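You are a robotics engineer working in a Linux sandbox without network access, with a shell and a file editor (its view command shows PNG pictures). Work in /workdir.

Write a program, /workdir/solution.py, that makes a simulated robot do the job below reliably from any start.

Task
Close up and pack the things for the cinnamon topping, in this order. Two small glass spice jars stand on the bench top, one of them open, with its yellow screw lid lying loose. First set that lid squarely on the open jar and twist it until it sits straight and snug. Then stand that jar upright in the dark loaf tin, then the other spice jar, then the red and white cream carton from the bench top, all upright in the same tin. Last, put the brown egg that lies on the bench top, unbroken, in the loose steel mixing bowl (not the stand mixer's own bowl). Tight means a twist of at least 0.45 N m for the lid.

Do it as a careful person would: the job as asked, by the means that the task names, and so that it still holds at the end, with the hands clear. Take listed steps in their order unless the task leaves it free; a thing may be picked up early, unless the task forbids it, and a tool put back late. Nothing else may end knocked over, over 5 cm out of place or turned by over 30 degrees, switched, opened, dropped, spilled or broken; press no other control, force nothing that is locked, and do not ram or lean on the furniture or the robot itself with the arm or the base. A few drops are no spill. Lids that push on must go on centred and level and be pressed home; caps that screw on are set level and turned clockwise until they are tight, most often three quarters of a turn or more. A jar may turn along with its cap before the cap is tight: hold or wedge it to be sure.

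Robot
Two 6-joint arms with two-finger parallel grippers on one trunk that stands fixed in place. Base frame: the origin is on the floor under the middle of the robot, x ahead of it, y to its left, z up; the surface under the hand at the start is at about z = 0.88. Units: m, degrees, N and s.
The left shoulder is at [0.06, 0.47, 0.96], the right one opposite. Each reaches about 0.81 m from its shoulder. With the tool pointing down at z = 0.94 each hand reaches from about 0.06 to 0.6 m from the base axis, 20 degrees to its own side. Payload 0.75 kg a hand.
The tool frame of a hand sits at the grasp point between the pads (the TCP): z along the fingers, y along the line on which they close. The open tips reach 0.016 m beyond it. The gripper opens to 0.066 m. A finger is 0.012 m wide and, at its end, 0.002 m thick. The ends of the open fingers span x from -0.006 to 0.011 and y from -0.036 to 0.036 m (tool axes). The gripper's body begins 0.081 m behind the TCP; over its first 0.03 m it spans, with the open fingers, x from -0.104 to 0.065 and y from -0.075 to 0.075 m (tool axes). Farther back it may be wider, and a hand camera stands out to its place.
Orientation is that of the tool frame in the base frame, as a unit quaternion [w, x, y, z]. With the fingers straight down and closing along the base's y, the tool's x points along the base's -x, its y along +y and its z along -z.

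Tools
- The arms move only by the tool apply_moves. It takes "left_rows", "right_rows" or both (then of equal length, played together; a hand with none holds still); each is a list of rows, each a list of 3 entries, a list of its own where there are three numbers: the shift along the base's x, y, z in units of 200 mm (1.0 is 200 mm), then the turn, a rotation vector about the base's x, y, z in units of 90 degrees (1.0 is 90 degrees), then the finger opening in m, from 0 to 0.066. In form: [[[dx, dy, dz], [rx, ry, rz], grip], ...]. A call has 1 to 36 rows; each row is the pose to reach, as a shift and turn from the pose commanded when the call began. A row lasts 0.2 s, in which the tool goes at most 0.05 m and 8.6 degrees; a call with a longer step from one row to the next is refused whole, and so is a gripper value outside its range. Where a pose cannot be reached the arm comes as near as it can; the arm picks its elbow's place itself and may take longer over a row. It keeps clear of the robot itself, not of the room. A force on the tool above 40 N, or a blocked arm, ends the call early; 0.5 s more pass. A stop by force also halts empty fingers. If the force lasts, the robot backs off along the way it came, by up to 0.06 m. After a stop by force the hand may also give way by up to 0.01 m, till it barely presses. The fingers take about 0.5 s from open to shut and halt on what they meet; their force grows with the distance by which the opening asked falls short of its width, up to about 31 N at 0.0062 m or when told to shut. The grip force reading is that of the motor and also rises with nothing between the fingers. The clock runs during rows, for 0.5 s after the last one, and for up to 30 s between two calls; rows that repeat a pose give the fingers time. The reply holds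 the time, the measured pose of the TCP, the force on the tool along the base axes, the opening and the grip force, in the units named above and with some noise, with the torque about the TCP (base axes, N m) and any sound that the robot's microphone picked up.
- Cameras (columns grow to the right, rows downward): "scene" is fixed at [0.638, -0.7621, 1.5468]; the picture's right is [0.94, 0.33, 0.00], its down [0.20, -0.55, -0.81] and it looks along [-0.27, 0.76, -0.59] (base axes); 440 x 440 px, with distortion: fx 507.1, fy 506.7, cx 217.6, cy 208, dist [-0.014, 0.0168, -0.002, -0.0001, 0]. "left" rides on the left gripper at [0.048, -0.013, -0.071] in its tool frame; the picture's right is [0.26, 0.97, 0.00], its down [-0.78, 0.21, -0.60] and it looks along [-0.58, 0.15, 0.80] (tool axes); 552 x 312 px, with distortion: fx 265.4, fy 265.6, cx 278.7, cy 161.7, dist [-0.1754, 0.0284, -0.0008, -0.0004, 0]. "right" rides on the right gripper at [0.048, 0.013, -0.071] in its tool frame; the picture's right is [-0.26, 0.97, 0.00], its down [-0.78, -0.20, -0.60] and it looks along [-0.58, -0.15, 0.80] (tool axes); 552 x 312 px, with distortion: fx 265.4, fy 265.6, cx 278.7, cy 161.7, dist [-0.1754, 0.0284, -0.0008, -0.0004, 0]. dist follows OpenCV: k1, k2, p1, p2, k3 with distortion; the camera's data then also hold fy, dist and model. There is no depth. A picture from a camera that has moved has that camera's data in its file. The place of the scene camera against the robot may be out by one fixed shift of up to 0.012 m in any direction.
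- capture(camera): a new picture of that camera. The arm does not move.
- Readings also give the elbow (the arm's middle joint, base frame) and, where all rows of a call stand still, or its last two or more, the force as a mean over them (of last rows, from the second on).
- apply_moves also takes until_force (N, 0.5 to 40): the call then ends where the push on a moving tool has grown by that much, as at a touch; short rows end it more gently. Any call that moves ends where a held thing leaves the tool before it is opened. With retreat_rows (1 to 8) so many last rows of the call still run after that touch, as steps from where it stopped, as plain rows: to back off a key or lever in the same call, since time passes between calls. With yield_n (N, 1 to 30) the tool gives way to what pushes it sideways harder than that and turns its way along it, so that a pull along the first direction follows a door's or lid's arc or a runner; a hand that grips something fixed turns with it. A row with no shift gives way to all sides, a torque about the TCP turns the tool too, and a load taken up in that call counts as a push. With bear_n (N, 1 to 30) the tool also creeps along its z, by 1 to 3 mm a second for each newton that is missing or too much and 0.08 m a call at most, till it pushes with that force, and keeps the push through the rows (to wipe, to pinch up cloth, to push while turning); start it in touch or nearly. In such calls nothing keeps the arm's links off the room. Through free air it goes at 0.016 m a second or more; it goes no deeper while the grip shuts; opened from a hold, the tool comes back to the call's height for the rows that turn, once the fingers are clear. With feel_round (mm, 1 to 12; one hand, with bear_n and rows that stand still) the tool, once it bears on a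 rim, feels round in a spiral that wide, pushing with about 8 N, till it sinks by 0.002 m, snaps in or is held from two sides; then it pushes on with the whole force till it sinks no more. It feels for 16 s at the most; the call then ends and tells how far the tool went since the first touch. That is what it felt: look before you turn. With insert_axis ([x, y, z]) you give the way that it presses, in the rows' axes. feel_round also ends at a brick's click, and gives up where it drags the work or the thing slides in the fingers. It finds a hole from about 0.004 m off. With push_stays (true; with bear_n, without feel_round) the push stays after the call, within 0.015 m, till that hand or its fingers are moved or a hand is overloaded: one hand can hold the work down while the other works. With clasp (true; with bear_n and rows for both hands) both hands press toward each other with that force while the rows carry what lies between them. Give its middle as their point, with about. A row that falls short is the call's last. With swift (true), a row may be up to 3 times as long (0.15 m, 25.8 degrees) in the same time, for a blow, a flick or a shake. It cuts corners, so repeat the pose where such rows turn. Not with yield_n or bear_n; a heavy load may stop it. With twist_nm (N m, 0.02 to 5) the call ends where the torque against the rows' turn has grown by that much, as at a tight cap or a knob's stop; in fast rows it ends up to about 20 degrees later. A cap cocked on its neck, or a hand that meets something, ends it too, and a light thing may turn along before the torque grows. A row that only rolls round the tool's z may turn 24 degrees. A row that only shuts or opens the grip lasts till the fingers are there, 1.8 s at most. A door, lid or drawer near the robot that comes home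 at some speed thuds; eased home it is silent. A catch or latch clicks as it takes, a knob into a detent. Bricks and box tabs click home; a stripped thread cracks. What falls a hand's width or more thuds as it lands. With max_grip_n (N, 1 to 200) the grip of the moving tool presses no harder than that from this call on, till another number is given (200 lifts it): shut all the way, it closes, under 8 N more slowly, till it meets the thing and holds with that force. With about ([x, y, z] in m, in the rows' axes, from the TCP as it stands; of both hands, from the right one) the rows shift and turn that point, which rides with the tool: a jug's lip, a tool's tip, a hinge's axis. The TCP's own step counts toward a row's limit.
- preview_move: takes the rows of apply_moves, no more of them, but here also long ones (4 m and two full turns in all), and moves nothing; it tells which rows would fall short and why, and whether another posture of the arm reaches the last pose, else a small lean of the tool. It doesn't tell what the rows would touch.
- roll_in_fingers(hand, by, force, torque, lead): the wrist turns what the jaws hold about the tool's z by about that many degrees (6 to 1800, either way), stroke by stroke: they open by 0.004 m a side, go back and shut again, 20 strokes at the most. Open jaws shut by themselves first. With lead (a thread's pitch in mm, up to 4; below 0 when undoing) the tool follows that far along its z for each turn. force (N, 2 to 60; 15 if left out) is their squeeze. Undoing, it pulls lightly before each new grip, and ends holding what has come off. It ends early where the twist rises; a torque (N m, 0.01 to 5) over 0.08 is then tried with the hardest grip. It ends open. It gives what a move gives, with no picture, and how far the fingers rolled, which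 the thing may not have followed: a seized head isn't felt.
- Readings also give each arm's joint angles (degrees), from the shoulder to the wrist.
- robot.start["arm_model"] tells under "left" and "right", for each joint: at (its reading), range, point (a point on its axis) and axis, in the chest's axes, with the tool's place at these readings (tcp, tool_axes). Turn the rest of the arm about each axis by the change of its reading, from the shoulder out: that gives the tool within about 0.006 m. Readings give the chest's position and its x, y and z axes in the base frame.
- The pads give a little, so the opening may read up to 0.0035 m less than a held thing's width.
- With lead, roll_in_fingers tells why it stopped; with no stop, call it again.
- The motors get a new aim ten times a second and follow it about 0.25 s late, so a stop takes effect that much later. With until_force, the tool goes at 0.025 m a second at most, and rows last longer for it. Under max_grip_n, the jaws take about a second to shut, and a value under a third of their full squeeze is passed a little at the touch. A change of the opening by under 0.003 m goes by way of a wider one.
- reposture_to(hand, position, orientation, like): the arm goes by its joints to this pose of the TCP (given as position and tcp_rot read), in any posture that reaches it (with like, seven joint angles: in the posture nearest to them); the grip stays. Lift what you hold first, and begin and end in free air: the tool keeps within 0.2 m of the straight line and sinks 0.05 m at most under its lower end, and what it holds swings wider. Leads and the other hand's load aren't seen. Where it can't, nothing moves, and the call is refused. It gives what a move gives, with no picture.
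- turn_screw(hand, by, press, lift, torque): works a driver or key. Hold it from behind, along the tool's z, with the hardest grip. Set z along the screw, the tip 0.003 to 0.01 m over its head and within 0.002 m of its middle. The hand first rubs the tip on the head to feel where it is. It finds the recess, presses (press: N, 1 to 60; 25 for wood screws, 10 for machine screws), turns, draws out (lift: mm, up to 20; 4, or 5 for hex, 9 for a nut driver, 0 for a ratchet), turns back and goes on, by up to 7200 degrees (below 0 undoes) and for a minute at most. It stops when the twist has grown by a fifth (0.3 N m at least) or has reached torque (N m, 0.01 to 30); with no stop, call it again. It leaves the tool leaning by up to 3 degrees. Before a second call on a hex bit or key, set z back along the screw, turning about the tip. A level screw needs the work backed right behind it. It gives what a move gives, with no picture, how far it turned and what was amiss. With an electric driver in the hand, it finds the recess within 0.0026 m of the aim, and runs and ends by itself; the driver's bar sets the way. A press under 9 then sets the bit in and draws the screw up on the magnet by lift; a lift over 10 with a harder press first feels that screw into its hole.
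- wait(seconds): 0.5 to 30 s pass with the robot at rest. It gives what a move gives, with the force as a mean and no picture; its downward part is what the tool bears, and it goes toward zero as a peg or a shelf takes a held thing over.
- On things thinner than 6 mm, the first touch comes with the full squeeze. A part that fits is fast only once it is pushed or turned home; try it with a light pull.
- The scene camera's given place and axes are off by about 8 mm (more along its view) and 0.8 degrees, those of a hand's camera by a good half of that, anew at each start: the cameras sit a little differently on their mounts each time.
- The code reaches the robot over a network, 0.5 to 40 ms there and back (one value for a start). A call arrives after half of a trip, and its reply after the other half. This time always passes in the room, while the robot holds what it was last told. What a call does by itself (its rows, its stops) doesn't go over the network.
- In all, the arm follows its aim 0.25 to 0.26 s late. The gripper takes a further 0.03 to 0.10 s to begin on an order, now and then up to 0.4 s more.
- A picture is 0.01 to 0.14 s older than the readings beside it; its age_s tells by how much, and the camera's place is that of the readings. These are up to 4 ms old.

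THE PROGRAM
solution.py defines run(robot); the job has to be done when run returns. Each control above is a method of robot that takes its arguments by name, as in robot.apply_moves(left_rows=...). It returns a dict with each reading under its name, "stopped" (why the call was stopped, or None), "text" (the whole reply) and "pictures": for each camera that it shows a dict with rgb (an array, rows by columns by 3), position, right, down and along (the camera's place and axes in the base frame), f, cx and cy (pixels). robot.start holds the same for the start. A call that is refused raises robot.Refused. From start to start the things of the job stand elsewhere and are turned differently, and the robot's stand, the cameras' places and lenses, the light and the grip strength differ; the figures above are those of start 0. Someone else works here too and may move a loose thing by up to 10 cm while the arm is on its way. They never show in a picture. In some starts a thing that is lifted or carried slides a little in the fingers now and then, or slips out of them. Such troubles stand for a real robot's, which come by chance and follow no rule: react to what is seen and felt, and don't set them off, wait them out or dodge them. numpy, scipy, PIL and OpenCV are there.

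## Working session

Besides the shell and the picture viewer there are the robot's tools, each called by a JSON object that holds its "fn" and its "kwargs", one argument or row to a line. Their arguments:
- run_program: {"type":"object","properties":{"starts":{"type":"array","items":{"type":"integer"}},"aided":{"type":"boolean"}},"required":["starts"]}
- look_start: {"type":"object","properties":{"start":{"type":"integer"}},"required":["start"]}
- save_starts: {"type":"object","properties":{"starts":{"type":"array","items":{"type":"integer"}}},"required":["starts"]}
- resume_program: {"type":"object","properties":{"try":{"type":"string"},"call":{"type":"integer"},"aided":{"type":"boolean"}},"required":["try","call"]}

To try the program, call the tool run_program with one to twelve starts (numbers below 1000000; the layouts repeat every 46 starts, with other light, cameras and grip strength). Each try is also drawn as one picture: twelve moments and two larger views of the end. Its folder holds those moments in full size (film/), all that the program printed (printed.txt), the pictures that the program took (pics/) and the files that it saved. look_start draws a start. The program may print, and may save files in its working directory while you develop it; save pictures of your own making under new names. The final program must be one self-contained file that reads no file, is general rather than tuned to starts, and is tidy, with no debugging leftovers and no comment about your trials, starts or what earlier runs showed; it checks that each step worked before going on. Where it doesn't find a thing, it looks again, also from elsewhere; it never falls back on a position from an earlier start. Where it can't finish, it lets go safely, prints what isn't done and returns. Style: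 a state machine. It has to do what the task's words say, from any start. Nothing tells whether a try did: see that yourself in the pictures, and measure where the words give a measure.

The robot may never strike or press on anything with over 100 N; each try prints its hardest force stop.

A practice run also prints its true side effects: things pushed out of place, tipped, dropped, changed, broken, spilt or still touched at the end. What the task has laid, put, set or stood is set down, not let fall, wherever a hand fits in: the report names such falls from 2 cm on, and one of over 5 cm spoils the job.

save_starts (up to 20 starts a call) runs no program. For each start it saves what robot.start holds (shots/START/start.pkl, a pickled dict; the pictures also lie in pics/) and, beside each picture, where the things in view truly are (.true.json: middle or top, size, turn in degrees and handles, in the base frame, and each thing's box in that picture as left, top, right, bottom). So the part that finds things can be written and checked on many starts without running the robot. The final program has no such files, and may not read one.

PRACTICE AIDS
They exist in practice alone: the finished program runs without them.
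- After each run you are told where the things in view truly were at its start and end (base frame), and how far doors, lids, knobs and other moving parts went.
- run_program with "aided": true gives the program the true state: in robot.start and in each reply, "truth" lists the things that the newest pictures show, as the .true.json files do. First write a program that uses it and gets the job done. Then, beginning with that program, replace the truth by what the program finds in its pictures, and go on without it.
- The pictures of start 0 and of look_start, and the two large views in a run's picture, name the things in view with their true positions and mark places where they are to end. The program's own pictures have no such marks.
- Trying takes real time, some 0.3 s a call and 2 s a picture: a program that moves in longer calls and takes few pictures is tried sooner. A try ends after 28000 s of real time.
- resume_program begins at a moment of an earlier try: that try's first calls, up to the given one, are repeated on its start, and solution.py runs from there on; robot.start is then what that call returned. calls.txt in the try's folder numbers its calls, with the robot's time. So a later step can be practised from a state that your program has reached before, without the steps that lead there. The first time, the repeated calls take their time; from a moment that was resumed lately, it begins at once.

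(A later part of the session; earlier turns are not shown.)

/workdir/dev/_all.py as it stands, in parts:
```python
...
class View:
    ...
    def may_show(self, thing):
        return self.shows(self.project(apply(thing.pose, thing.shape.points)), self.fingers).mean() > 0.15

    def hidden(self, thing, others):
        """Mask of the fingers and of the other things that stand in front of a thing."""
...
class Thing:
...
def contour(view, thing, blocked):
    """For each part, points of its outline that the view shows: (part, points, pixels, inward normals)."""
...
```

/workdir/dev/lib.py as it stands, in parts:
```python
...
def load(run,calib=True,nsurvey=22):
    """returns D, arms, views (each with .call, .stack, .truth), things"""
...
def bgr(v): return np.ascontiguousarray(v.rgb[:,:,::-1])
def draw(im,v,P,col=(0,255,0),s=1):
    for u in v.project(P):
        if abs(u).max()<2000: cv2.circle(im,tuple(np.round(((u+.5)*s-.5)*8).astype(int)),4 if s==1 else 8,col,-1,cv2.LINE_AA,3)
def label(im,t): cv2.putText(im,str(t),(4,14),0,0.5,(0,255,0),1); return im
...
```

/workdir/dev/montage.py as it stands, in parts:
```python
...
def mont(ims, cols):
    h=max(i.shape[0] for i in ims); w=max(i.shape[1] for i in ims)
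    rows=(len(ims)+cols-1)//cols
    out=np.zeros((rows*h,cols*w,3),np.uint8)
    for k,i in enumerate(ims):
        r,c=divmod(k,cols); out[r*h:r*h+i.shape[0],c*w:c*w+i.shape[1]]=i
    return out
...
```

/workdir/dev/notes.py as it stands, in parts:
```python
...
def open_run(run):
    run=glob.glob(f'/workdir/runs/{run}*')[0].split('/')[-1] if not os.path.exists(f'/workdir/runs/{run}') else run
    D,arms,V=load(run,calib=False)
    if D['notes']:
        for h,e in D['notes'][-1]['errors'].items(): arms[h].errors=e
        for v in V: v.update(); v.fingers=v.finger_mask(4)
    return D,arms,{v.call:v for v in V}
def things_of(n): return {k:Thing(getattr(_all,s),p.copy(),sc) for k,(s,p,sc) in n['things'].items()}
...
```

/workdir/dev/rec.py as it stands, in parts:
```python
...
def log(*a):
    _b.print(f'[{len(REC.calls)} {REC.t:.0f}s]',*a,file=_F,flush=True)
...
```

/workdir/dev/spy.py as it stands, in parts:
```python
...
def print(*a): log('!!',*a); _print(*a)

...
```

```bash
cd /workdir; sed -n '/== hold_jar/,$p' runs/018_start2/out.txt | grep -v "sight \(tin\|carton\|egg\|bowl\).*s0.[5-9][0-9] $" | cut -c1-170 | head -150
```

```text
[102 194s] == hold_jar lid real 392s
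[103 202s]       l [ 0.2293 -0.1036  0.926 ] err [ 0.5 -2.5  3.5] 0.4 F [ 3. 13.  5.] w 0.0659  
[105 202s]    sight open jar [104, 105] d [-9.2  2.   0. ] [ 0.276  -0.1197  0.8805] tilt0 s0.42 
[106 203s]       l [ 0.2225 -0.0919  0.9178] err [ 1.   2.4 -4.8] 0.9 F [ -2. -17. -10.] w 0.0659  
[107 204s]       l [ 0.2212 -0.095   0.9233] err [-0.3 -0.7  0.7] 0.5 F [ 0.  1. -8.] w 0.0659  
[108 206s]       l [ 0.2759 -0.1191  0.9261] err [0.  0.6 3.6] 0.0 F [-2. 17.  5.] w 0.0659  
[109 208s]       l [ 0.2762 -0.1209  0.9208] err [ 0.3 -1.3 -1.7] 0.2 F [-1. 16.  7.] w 0.0659  
[110 209s]       l [ 0.2761 -0.1184  0.9189] err [ 0.3  1.2 -3.6] 0.5 F [  2. -18. -10.] w 0.0659  
[111 210s]       l [ 0.2764 -0.1205  0.9232] err [ 0.5 -0.9  0.7] 0.2 F [-1. -4. -8.] w 0.0659  
[112 211s]       grip l 0.0 w 0.0411 31.0 [ 0.2763 -0.121   0.9235] 
[113 212s] == tighten lid real 422s
[114 219s]       r [ 0.284  -0.1214  1.0279] err [-1.1  0.3  1.3] 0.4 F [ -9. -15.  -7.] w 0.0599  
[115 219s]    sight lid [115] d [2.9 0.1 0. ] [ 0.2879 -0.1216  0.9695] tilt0 s0.50 
[116 220s]       r [ 0.2882 -0.1224  1.0263] err [ 0.2 -0.8 -0.3] 0.3 F [ -8. -12.  -4.] w 0.0599  
[117 222s]       r [ 0.2881 -0.1208  0.9877] err [0.1 0.8 1.2] 0.7 F [2. 3. 8.] w 0.0599  
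[118 223s]       grip r 0.0 w 0.0374 30.9 [ 0.2882 -0.1211  0.9873] 
[119 224s]       r [ 0.2885 -0.1207  0.987 ] err [0.2 0.4 7.6] 0.4 F [ 6.  8. 23.] w 0.0374 press 
[120 228s]       spin (45, 3) q5 -96.8 [ 0.2901 -0.1224  0.9866] Tz 0.11 -0.22 w 0.0374 
[121 231s]       spin (45, 3) q5 -52.1 [ 0.2899 -0.1226  0.9859] Tz 0.09 -0.27 w 0.0374 
[122 235s]       spin (45, 3) q5 -7.2 [ 0.2895 -0.1222  0.9857] Tz 0.15 0.11 w 0.0374 
[123 238s]       spin (45, 3) q5 38.2 [ 0.2884 -0.1216  0.9849] Tz 0.06 0.15 w 0.0374 
[124 242s]       spin (45, 3) q5 83.2 [ 0.2881 -0.1209  0.9845] Tz 0.09 0.27 w 0.0374 
[125 246s]       spin (45, 3) q5 117.2 [ 0.2871 -0.1198  0.9835] Tz -0.14 0.1 w 0.0374 stopped in row 13 (right hand): the torq
[126 247s]       spin (2.5, 2.5) q5 117.5 [ 0.2871 -0.1198  0.9836] Tz 0.44 -0.09 w 0.0374 
[127 247s]       spin (2.5, 2.5) q5 119.2 [ 0.2868 -0.1197  0.9835] Tz 0.66 -0.24 w 0.0374 
[128 248s]       spin (2.5, 2.5) q5 121.8 [ 0.2863 -0.1195  0.9837] Tz 0.69 -0.36 w 0.0374 
[130 250s]       grip r 0.050499999999999996 w 0.0503 0.0 [ 0.2872 -0.1186  0.9855] 
[131 252s]       r [ 0.2877 -0.1171  1.0672] err [0.5 1.4 6.6] 1.0 F [ -8. -12.  -9.] w 0.0503  
[131 252s] == release_jar lid real 527s
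[132 258s]       r [ 0.2694 -0.382   1.1725] err [-0.6 -2.   2.5] 0.4 F [7. 1. 5.] w 0.0503  
[134 260s]       grip l 0.054 w 0.054 0.0 [ 0.28   -0.1188  0.9229] 
[135 261s]       grip l 0.066 w 0.0659 0.0 [ 0.2803 -0.1186  0.9228] 
[136 263s]       l [ 0.2293 -0.0926  0.9175] err [ 3.6  0.8 -5.8] 1.4 F [  1. -17. -10.] w 0.0659  
[136 263s] == review open jar real 548s
[137 263s]       truth spice jar [0.284, -0.124, 0.93] -73.0 0
[138 270s]       l [0.2698 0.3811 1.1727] err [-0.3  1.   2.7] 0.5 F [ 8. -4.  9.] w 0.0659  
[140 272s]       r [ 0.2696 -0.3799  1.1681] err [-0.4  0.1 -1.9] 0.3 F [ 8. -0. 10.] w 0.0503  
[141 272s]    sight open jar [137, 139, 141] d [9.8 1.  0. ] [ 0.2854 -0.1196  0.8805] tilt0 s0.51 
[141 272s] == choose open jar real 562s
[141 272s] == pick open jar real 563s
[141 272s]    plan left cost 7.7 lean 45 h 0.068 q [ 63.  33.  73.  33.  36. -47.] goal [0.4104 0.0748 0.8845]
[142 278s]       l [ 0.281  -0.066   1.0015] err [-4.5  0.5 -0.1] 0.4 F [-7. 15. -1.] w 0.0629  
[143 278s]    sight open jar [143] d [ 0.2 -4.4  0. ] [ 0.2856 -0.1239  0.8805] tilt0 s0.55 
[144 279s]       l [ 0.2869 -0.071   1.0019] err [ 1.2 -0.1  0.4] 0.1 F [-9. 15. -2.] w 0.0629  
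[145 281s]       l [ 0.2876 -0.1228  0.949 ] err [1.9 1.1 0.5] 0.2 F [-7. 17.  1.] w 0.0629  
[146 282s]       l [ 0.2863 -0.1249  0.949 ] err [ 0.6 -1.   0.5] 0.1 F [-7. 17.  1.] w 0.0629  
[147 283s]       grip l 0.0 w 0.0411 31.3 [ 0.2868 -0.126   0.9488] 
[148 285s]       l [ 0.2858 -0.1199  1.0312] err [ 0.3 -0.3 -7.3] 1.2 F [ 1. -2. -9.] w 0.0411  
[148 285s] == carry open jar real 583s
[149 285s]       truth spice jar [0.285, -0.118, 1.012] -73.0 1
[149 285s]       truth lid [0.285, -0.119, 1.057] 9.0 1
[150 285s]    load open jar [149, 150] w 0.0411 slid(tool) [ 1.7  1.  -1.1] [-0.  2.  0.] [ 0.2867 -0.1127  0.9626] tilt3 s0.43 
[150 285s]    sight tin [149, 150] d [0. 0. 0.] [0.4159 0.1466 0.8805] tilt0 s0.00 NOT SEEN
[150 285s]    find tin 2 [0.5563 0.0943 0.8808] tilt0 s0.47
[150 285s]    sight egg [149, 150] d [-0.3 -0.8  0. ] [ 0.4234 -0.2677  0.8817] tilt0 s0.45 
[151 291s]       l [0.631  0.0922 1.0394] err [-0.4 -0.5  8.2] 0.5 F [-23.  20.  -9.] w 0.0411  
[152 291s]       truth spice jar [0.629, 0.086, 1.02] 3.0 2
[152 291s]       truth lid [0.627, 0.087, 1.065] 85.0 2
[153 291s]    load open jar [152, 153] w 0.0411 slid(tool) [0. 0. 0.] [0. 0. 0.] [0.6285 0.0939 0.9705] tilt1 s0.43 KEPT
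[153 291s]    sight tin [152, 153] d [-1.  -5.1  0. ] [0.5553 0.0892 0.8808] tilt0 s0.43 
[153 291s] == set_down open jar real 600s
[154 293s]       l [0.6295 0.0801 1.0376] err [-0.3  0.4 -1.8] 0.4 F [-18.  15.  -5.] w 0.0411  
[155 295s]       l [0.629  0.0797 0.9617] err [-0.8 -0.  -8. ] 0.8 F [ 1. -2.  2.] w 0.0411  
[156 296s]       l [0.6321 0.0792 0.9731] err [ 2.3 -0.6  3.4] 0.5 F [  1.  -2. -11.] w 0.0411  
[157 298s]       l [0.628  0.081  0.9672] err [-1.8  1.3 -2.6] 0.5 F [ 23. -21.  -2.] w 0.0411  
[158 299s]       l [0.6293 0.0796 0.9689] err [-0.5 -0.1 -0.9] 0.5 F [-10.   7.  -3.] w 0.0411  
[159 300s]       l [0.6303 0.08   0.9536] err [0.5 0.2 2.9] 0.6 F [-14.  12.  -2.] w 0.0411 press 
[160 302s]       l [0.6298 0.0798 0.9517] err [0.  0.  5.9] 0.6 F [ 4. -3.  5.] w 0.0411 press 
[162 304s]       grip l 0.054 w 0.054 0.0 [0.6304 0.0803 0.9527] 
[163 306s]       l [0.6303 0.0801 1.0367] err [-0.  -0.2  9. ] 1.2 F [-23.  18.  -8.] w 0.054  
[163 306s] == review open jar real 634s
[164 306s]       truth spice jar [0.631, 0.074, 0.93] -3.0 0
[164 306s]       truth lid [0.631, 0.074, 0.975] 80.0 0
[165 312s]       l [0.2707 0.3812 1.1687] err [ 0.6  1.2 -1.3] 0.5 F [ 9. -4.  7.] w 0.054  
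[167 313s]       r [ 0.27   -0.3806  1.1689] err [-0.  -0.5 -1.1] 0.4 F [ -8.   1. -14.] w 0.0503  
[168 313s]    sight open jar [164, 166, 168] d [-2.5  0.8  0. ] [0.6244 0.0827 0.8848] tilt0 s0.55 
[168 313s] == choose open jar real 646s
[168 313s] == pick other jar real 647s
[168 313s]    plan left cost 8.8 lean 45 h 0.068 q [ 32. -43. 159. -30.  24.  40.] goal [0.5613 0.0886 0.8848]
[169 319s]       l [0.2397 0.3875 1.0025] err [ 1.6 -2.6  0.9] 0.9 F [-1.  5.  3.] w 0.0629  
[170 319s]    sight other jar [170] d [-1.5  1.   0. ] [0.2879 0.3774 0.8805] tilt0 s0.52 
[171 320s]       l [0.2352 0.3923 0.9996] err [-1.4  1.2 -2. ] 0.8 F [ 8. -3.  0.] w 0.0629  
[172 322s]       l [0.2365 0.3925 1.0015] err [-0.2  1.3 -0.1] 0.4 F [ 5. -4.  1.] w 0.0629  
[173 324s]       l [0.288  0.3754 0.9511] err [ 0.1 -2.   2.5] 0.6 F [-5.  0.  9.] w 0.0629  
[174 325s]       l [0.2883 0.3774 0.9483] err [ 0.4 -0.  -0.2] 0.1 F [-6. -1.  8.] w 0.0629  
[175 326s]       grip l 0.0 w 0.0411 31.4 [0.2883 0.3775 0.9482] 
[176 328s]       l [0.2883 0.3759 1.0354] err [-1.1 -0.5 -3.5] 0.5 F [  7.  -2. -10.] w 0.0411  
[176 328s] == carry other jar real 670s
[177 328s]       truth spice jar [0.294, 0.373, 1.017] -116.0 0
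[177 328s]       truth lid [0.294, 0.373, 1.062] -116.0 0
[178 328s]    load other jar [177, 178] w 0.0411 slid(tool) [ 5.2 -1.  -0.6] [0.  0.1 0. ] [0.2836 0.3766 0.9644] tilt1 s0.41 
[178 328s]    sight tin [177, 178] d [0.6 3.2 0. ] [0.5559 0.0924 0.8808] tilt0 s0.25 NOT SEEN
[178 328s]    find tin 2 [0.4128 0.1569 0.8829] tilt0 s0.69
[179 333s]       l [0.4178 0.1525 1.0377] err [1.  0.8 2.3] 0.3 F [-6. 13. -6.] w 0.0411  
[180 333s]       truth spice jar [0.421, 0.147, 1.016] -108.0 2
[180 333s]       truth lid [0.419, 0.148, 1.061] -108.0 2
[181 333s]    load other jar [180, 181] w 0.0411 slid(tool) [0. 0. 0.] [0. 0. 0.] [0.4135 0.1514 0.9667] tilt0 s0.41 KEPT
[181 333s]    sight tin [180, 181] d [ 1.9 -9.9  0. ] [0.4146 0.147  0.8829] tilt0 s0.00 NOT SEEN
[181 333s]    find tin 2 NOT FOUND
[182 338s]       r [ 0.282  -0.1033  1.1736] err [1.4 1.9 1. ] 0.3 F [ -5. -12.  -8.] w 0.0503  
[184 342s]       r [ 0.271  -0.381   1.1706] err [ 1.  -1.   0.7] 0.3 F [9. 4. 8.] w 0.0503  
[184 342s] == set_down other jar real 708s
[185 344s]       l [0.4203 0.1413 1.0383] err [0.2 0.2 0.5] 0.2 F [-7. 13. -6.] w 0.0411  
[186 346s]       l [0.4188 0.1421 0.9736] err [-1.3  1.  -0.3] 0.4 F [ 0. -1.  4.] w 0.0411  
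[187 347s]       l [0.4201 0.1401 0.9558] err [-0.  -0.9  0.9] 0.4 F [ 0. -3.  7.] w 0.0411 press 
[188 348s]       l [0.4211 0.1394 0.9557] err [ 1.1 -1.7  5.7] 0.6 F [-1. -1.  9.] w 0.0411 press 
[190 350s]       grip l 0.054 w 0.054 0.0 [0.4217 0.1396 0.9565] 
[191 352s]       l [0.4232 0.1389 1.0296] err [ 1.5 -0.7 -1.9] 0.6 F [ 1. -2. -9.] w 0.054  
[191 352s] == review other jar real 730s
[192 352s]       truth spice jar [0.427, 0.134, 0.934] -109.0 0
[192 352s]       truth lid [0.427, 0.134, 0.978] -109.0 0
[193 357s]       l [0.2682 0.38   1.1735] err [-1.9 -0.   3.5] 0.4 F [ 8. -4.  8.] w 0.054  
[195 358s]       r [ 0.2688 -0.3803  1.1691] err [-1.2 -0.3 -0.9] 0.6 F [ -5.  -4. -10.] w 0.0503  
[196 358s]    sight other jar [192, 194, 196] d [ 7.1 -0.2  0. ] [0.4227 0.1401 0.8869] tilt0 s0.55 
[196 358s]    sight open jar [192, 194, 196] d [ 4.7 -2.4  0. ] [0.6291 0.0803 0.8848] tilt0 s0.53 
[196 358s] == choose other jar real 740s
[196 358s] == pick open jar real 741s
[196 358s]    plan left cost 14.2 lean 45 h 0.068 q [ 38.  45.  51. -18.  41.  26.] goal [0.4093 0.0764 0.8869]
[197 365s]       l [0.5782 0.099  1.0066] err [-1.4 -0.2  0.7] 0.3 F [-9.  9.  1.] w 0.0629  
[198 365s]    sight open jar [198] d [-6.2  4.   0. ] [0.6229 0.0843 0.8848] tilt0 s0.34 NOT SEEN
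[199 369s]       l [0.3963 0.2551 1.1691] err [ 3.  -1.2 -3.2] 0.4 F [12. -9.  8.] w 0.0629  
[201 372s]       l [0.2709 0.3819 1.1706] err [0.9 1.9 0.6] 0.1 F [ 9. -4.  8.] w 0.0629  
[202 376s]       r [ 0.4268 -0.132   1.1729] err [-0.9  1.1  0.4] 0.4 F [-13. -13. -13.] w 0.0503  
[204 380s]       r [ 0.271  -0.3798  1.1686] err [ 0.9  0.2 -1.4] 0.2 F [9. 4. 7.] w 0.0503  
[204 380s]    sight open jar [200, 203] d [-5.1  3.9  0. ] [0.624  0.0842 0.8848] tilt0 s0.53 
[204 380s] == choose open jar real 777s
[204 380s] == pick open jar real 778s
[204 380s]    plan left cost 13.9 lean 45 h 0.068 q [ 38.  44.  54. -19.  40.  27.] goal [0.4093 0.0764 0.8869]
[205 386s]       l [0.5723 0.1011 1.009 ] err [-2.1 -2.   3.1] 0.3 F [-9.  7.  0.] w 0.0629  
[206 386s]    sight open jar [206] d [-1.1  0.2  0. ] [0.6228 0.0844 0.8848] tilt0 s0.35 NOT SEEN
[207 390s]       l [0.388  0.2622 1.1681] err [-0.1  2.2 -4.3] 0.6 F [ 7. -5.  1.] w 0.0629  
[209 392s]       l [0.2713 0.3797 1.1686] err [ 1.2 -0.3 -1.4] 0.3 F [ 8. -0.  6.] w 0.0629  
[210 397s]       r [ 0.4235 -0.1306  1.1745] err [-0.8  0.2  2. ] 0.4 F [-9. -9. -8.] w 0.0503  
[212 401s]       r [ 0.2715 -0.3811  1.1705] err [ 1.5 -1.1  0.6] 0.4 F [9. 2. 9.] w 0.0503  
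[212 401s]    sight open jar [208, 211] d [ 6.4 -4.6  0. ] [0.6304 0.0796 0.8848] tilt0 s0.53 
[212 401s] == choose open jar real 801s
[212 401s] == pick open jar real 802s
[212 401s]    plan left cost 14.3 lean 45 h 0.068 q [ 38.  46.  50. -18.  42.  26.] goal [0.4093 0.0764 0.8869]
[213 407s]       l [0.5815 0.0986 1.0101] err [0.7 0.2 4.2] 0.4 F [-14.  12.  -1.] w 0.0629  
[214 407s]    sight open jar [214] d [-7.1  4.9  0. ] [0.6232 0.0845 0.8848] tilt0 s0.35 NOT SEEN
[215 411s]       l [0.3939 0.2525 1.17  ] err [-0.5 -3.  -2.3] 0.5 F [11. -9.  7.] w 0.0629  
[217 414s]       l [0.2712 0.3801 1.1723] err [1.2 0.1 2.3] 0.6 F [ 9. -5.  6.] w 0.0629  
[218 418s]       r [ 0.4264 -0.1352  1.1713] err [-2.  -1.7 -1.2] 0.6 F [-14. -12. -12.] w 0.0503  
[220 422s]       r [ 0.2711 -0.3791  1.1711] err [1.1 0.9 1.1] 0.5 F [9. 2. 9.] w 0.0503  
[220 422s]    sight open jar [216, 219] d [-0.2  0.4  0. ] [0.6302 0.08   0.8848] tilt0 s0.50 
[220 422s] == choose open jar real 823s
[220 422s] == pick open jar real 824s
[220 422s]    plan left cost 14.3 lean 45 h 0.068 q [ 38.  46.  50. -18.  42.  26.] goal [0.4093 0.0764 0.8869]
[221 428s]       l [0.577  0.1008 1.0058] err [-3.6  2.  -0.1] 0.3 F [-13.  12.  -2.] w 0.0629  
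[222 428s]    sight open jar [222] d [-2.   2.4  0. ] [0.6282 0.0824 0.8848] tilt0 s0.38 NOT SEEN
```

```bash
cd /workdir/dev && python3 - <<'EOF'
import pickle,numpy as np
np.set_printoptions(precision=2,suppress=True,linewidth=200)
for r in ('017_start2','018_start2','018_start6'):
    D=pickle.load(open(f'../runs/{r}/log.pkl','rb'))
    for h,e in D['notes'][0]['errors'].items(): print(r,h,np.degrees(e[:6]),e[6:9]*1000,np.degrees(e[9:]))
EOF
python3 notes.py 018_start2 105-200 openjar otherjar
```

```text
017_start2 left [-0.84  0.06 -0.08  0.47  2.17  4.  ] [-3.13 -3.39  9.67] [ 0.42 -0.3  -0.29]
017_start2 right [-0.13  0.22 -0.36  1.85 -1.43  3.26] [1.8  4.96 3.47] [0.22 0.18 0.18]
018_start2 left [-0.88  0.01 -0.05  0.48  2.18  4.  ] [-2.61 -4.23  9.61] [ 0.36 -0.34 -0.32]
018_start2 right [-0.12  0.2  -0.39  1.79 -1.41  3.14] [1.6  2.91 3.56] [0.12 0.19 0.21]
018_start6 left [ 0.59  0.09  0.13 -1.57  0.38  0.89] [ 0.31  0.14 -9.04] [-0.48  0.48  0.34]
018_start6 right [-0.77 -0.06 -0.29  2.58  1.85 -3.31] [ 0.   -2.55 -7.56] [ 0.2  -0.07 -0.14]
21
```

View /workdir/m1.png

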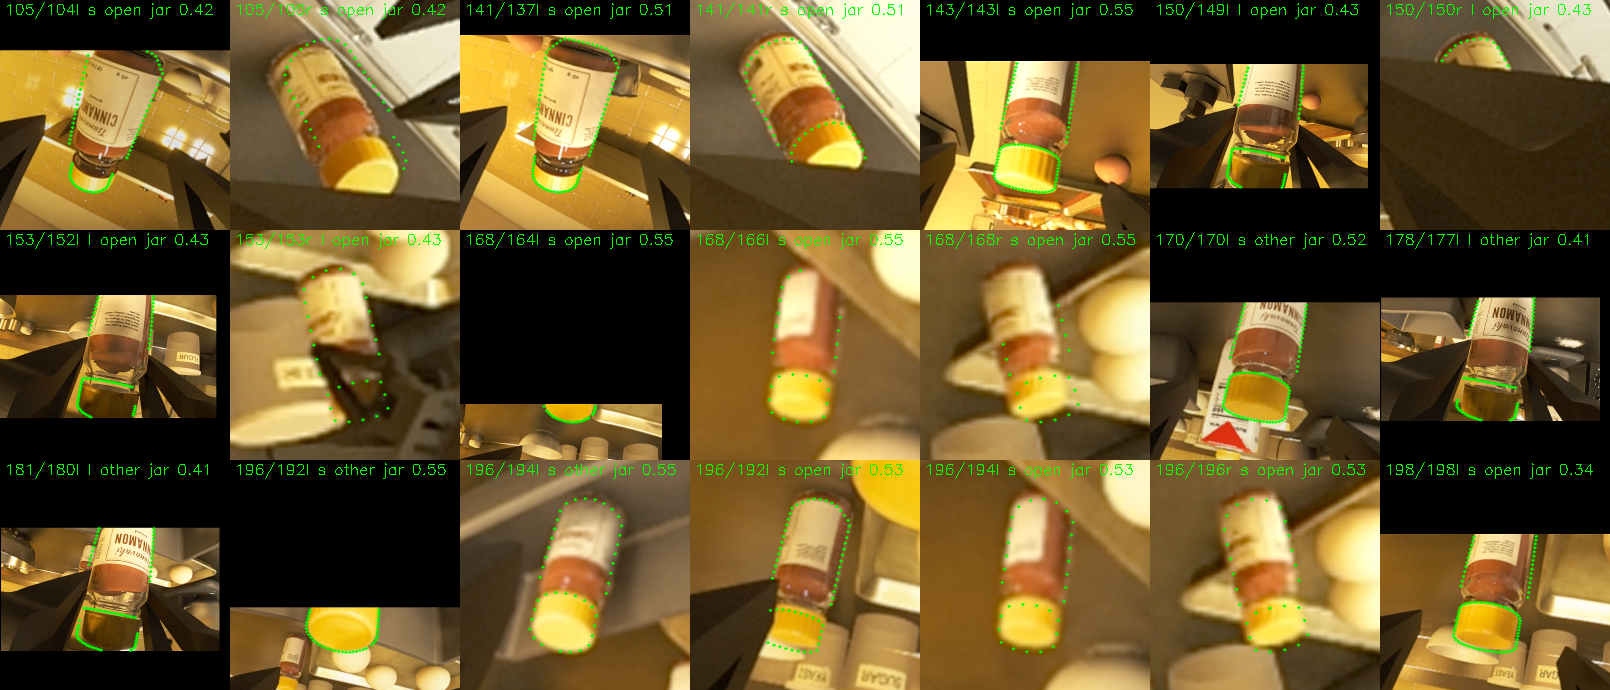

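```bash
cd /workdir/dev && cat > full.py <<'EOF'
"""full.py RUN call[:name] ...: whole pictures with the mask and all outlines of the note that used them"""
from notes import *
D,arms,V=open_run(sys.argv[1]); ims=[]
for a in sys.argv[2:]:
    c,_,nm=a.partition(':'); v=V[int(c)]
    ns=[n for n in D['notes'] if int(c) in n['views'] and (not nm or n['name'].replace(' ','')==nm)] or [n for n in D['notes'] if n['call']<=int(c)][-1:]
    n=ns[0]; T=things_of(n); T[n['name']]=th=Thing(getattr(_all,n['shape']),n['pose'])
    im=cv2.resize((255*(bgr(v)/255)**.7).astype(np.uint8),None,fx=1.5,fy=1.5,interpolation=cv2.INTER_CUBIC)
    m=v.hidden(th,[t for k,t in T.items() if k!=n['name']]); cs,_=cv2.findContours(cv2.resize(m.astype(np.uint8),None,fx=1.5,fy=1.5),cv2.RETR_LIST,cv2.CHAIN_APPROX_NONE); cv2.drawContours(im,cs,-1,(255,0,0),1)
    for k,t in T.items():
        if v.may_show(t):
            for part,P,p,nn in contour(v,t,v.hidden(t,[o for o in T.values() if o is not t])): draw(im,v,P,(0,255,0) if t is th else (255,255,0),1.5)
    ims.append(label(im,f"{c}{v.arm.name[0]} {n['name']} {n['score']:.2f}"))
cv2.imwrite('/workdir/m1.png',mont(ims,2))
EOF
python3 full.py 018_start2 177 137:openjar 170 198
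```

```text
Traceback (most recent call last):
  File "/workdir/dev/full.py", line 7, in <module>
    n=ns[0]; T=things_of(n); T[n['name']]=th=Thing(getattr(_all,n['shape']),n['pose'])
                                                           ^^^^
NameError: name '_all' is not defined. Did you mean: 'all'?
```

View /workdir/m1.png

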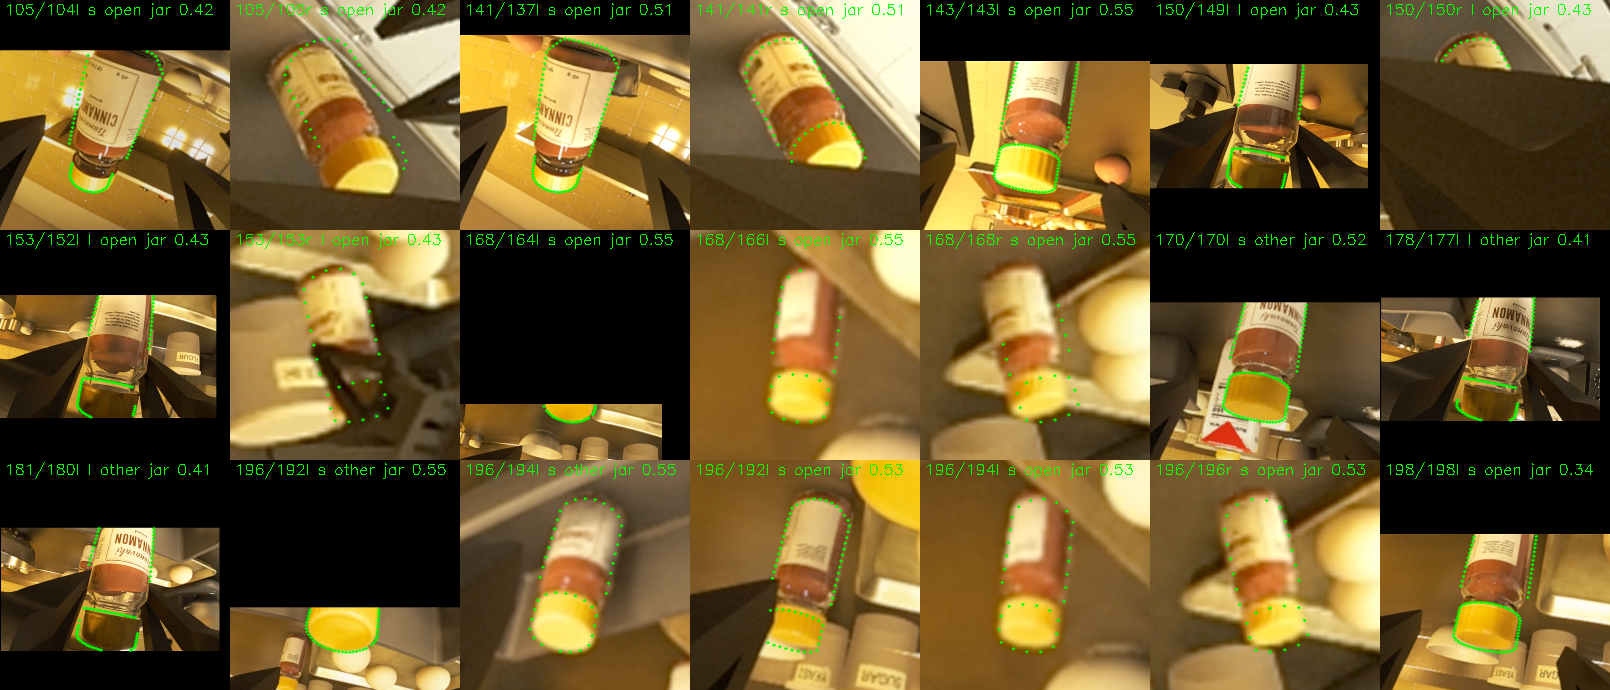

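```bash
cd /workdir/dev && sed -i 's/^from notes import \*/from notes import *\nimport _all/' full.py && python3 full.py 018_start2 177 137:openjar 170 198
```

```text
(no output)
```

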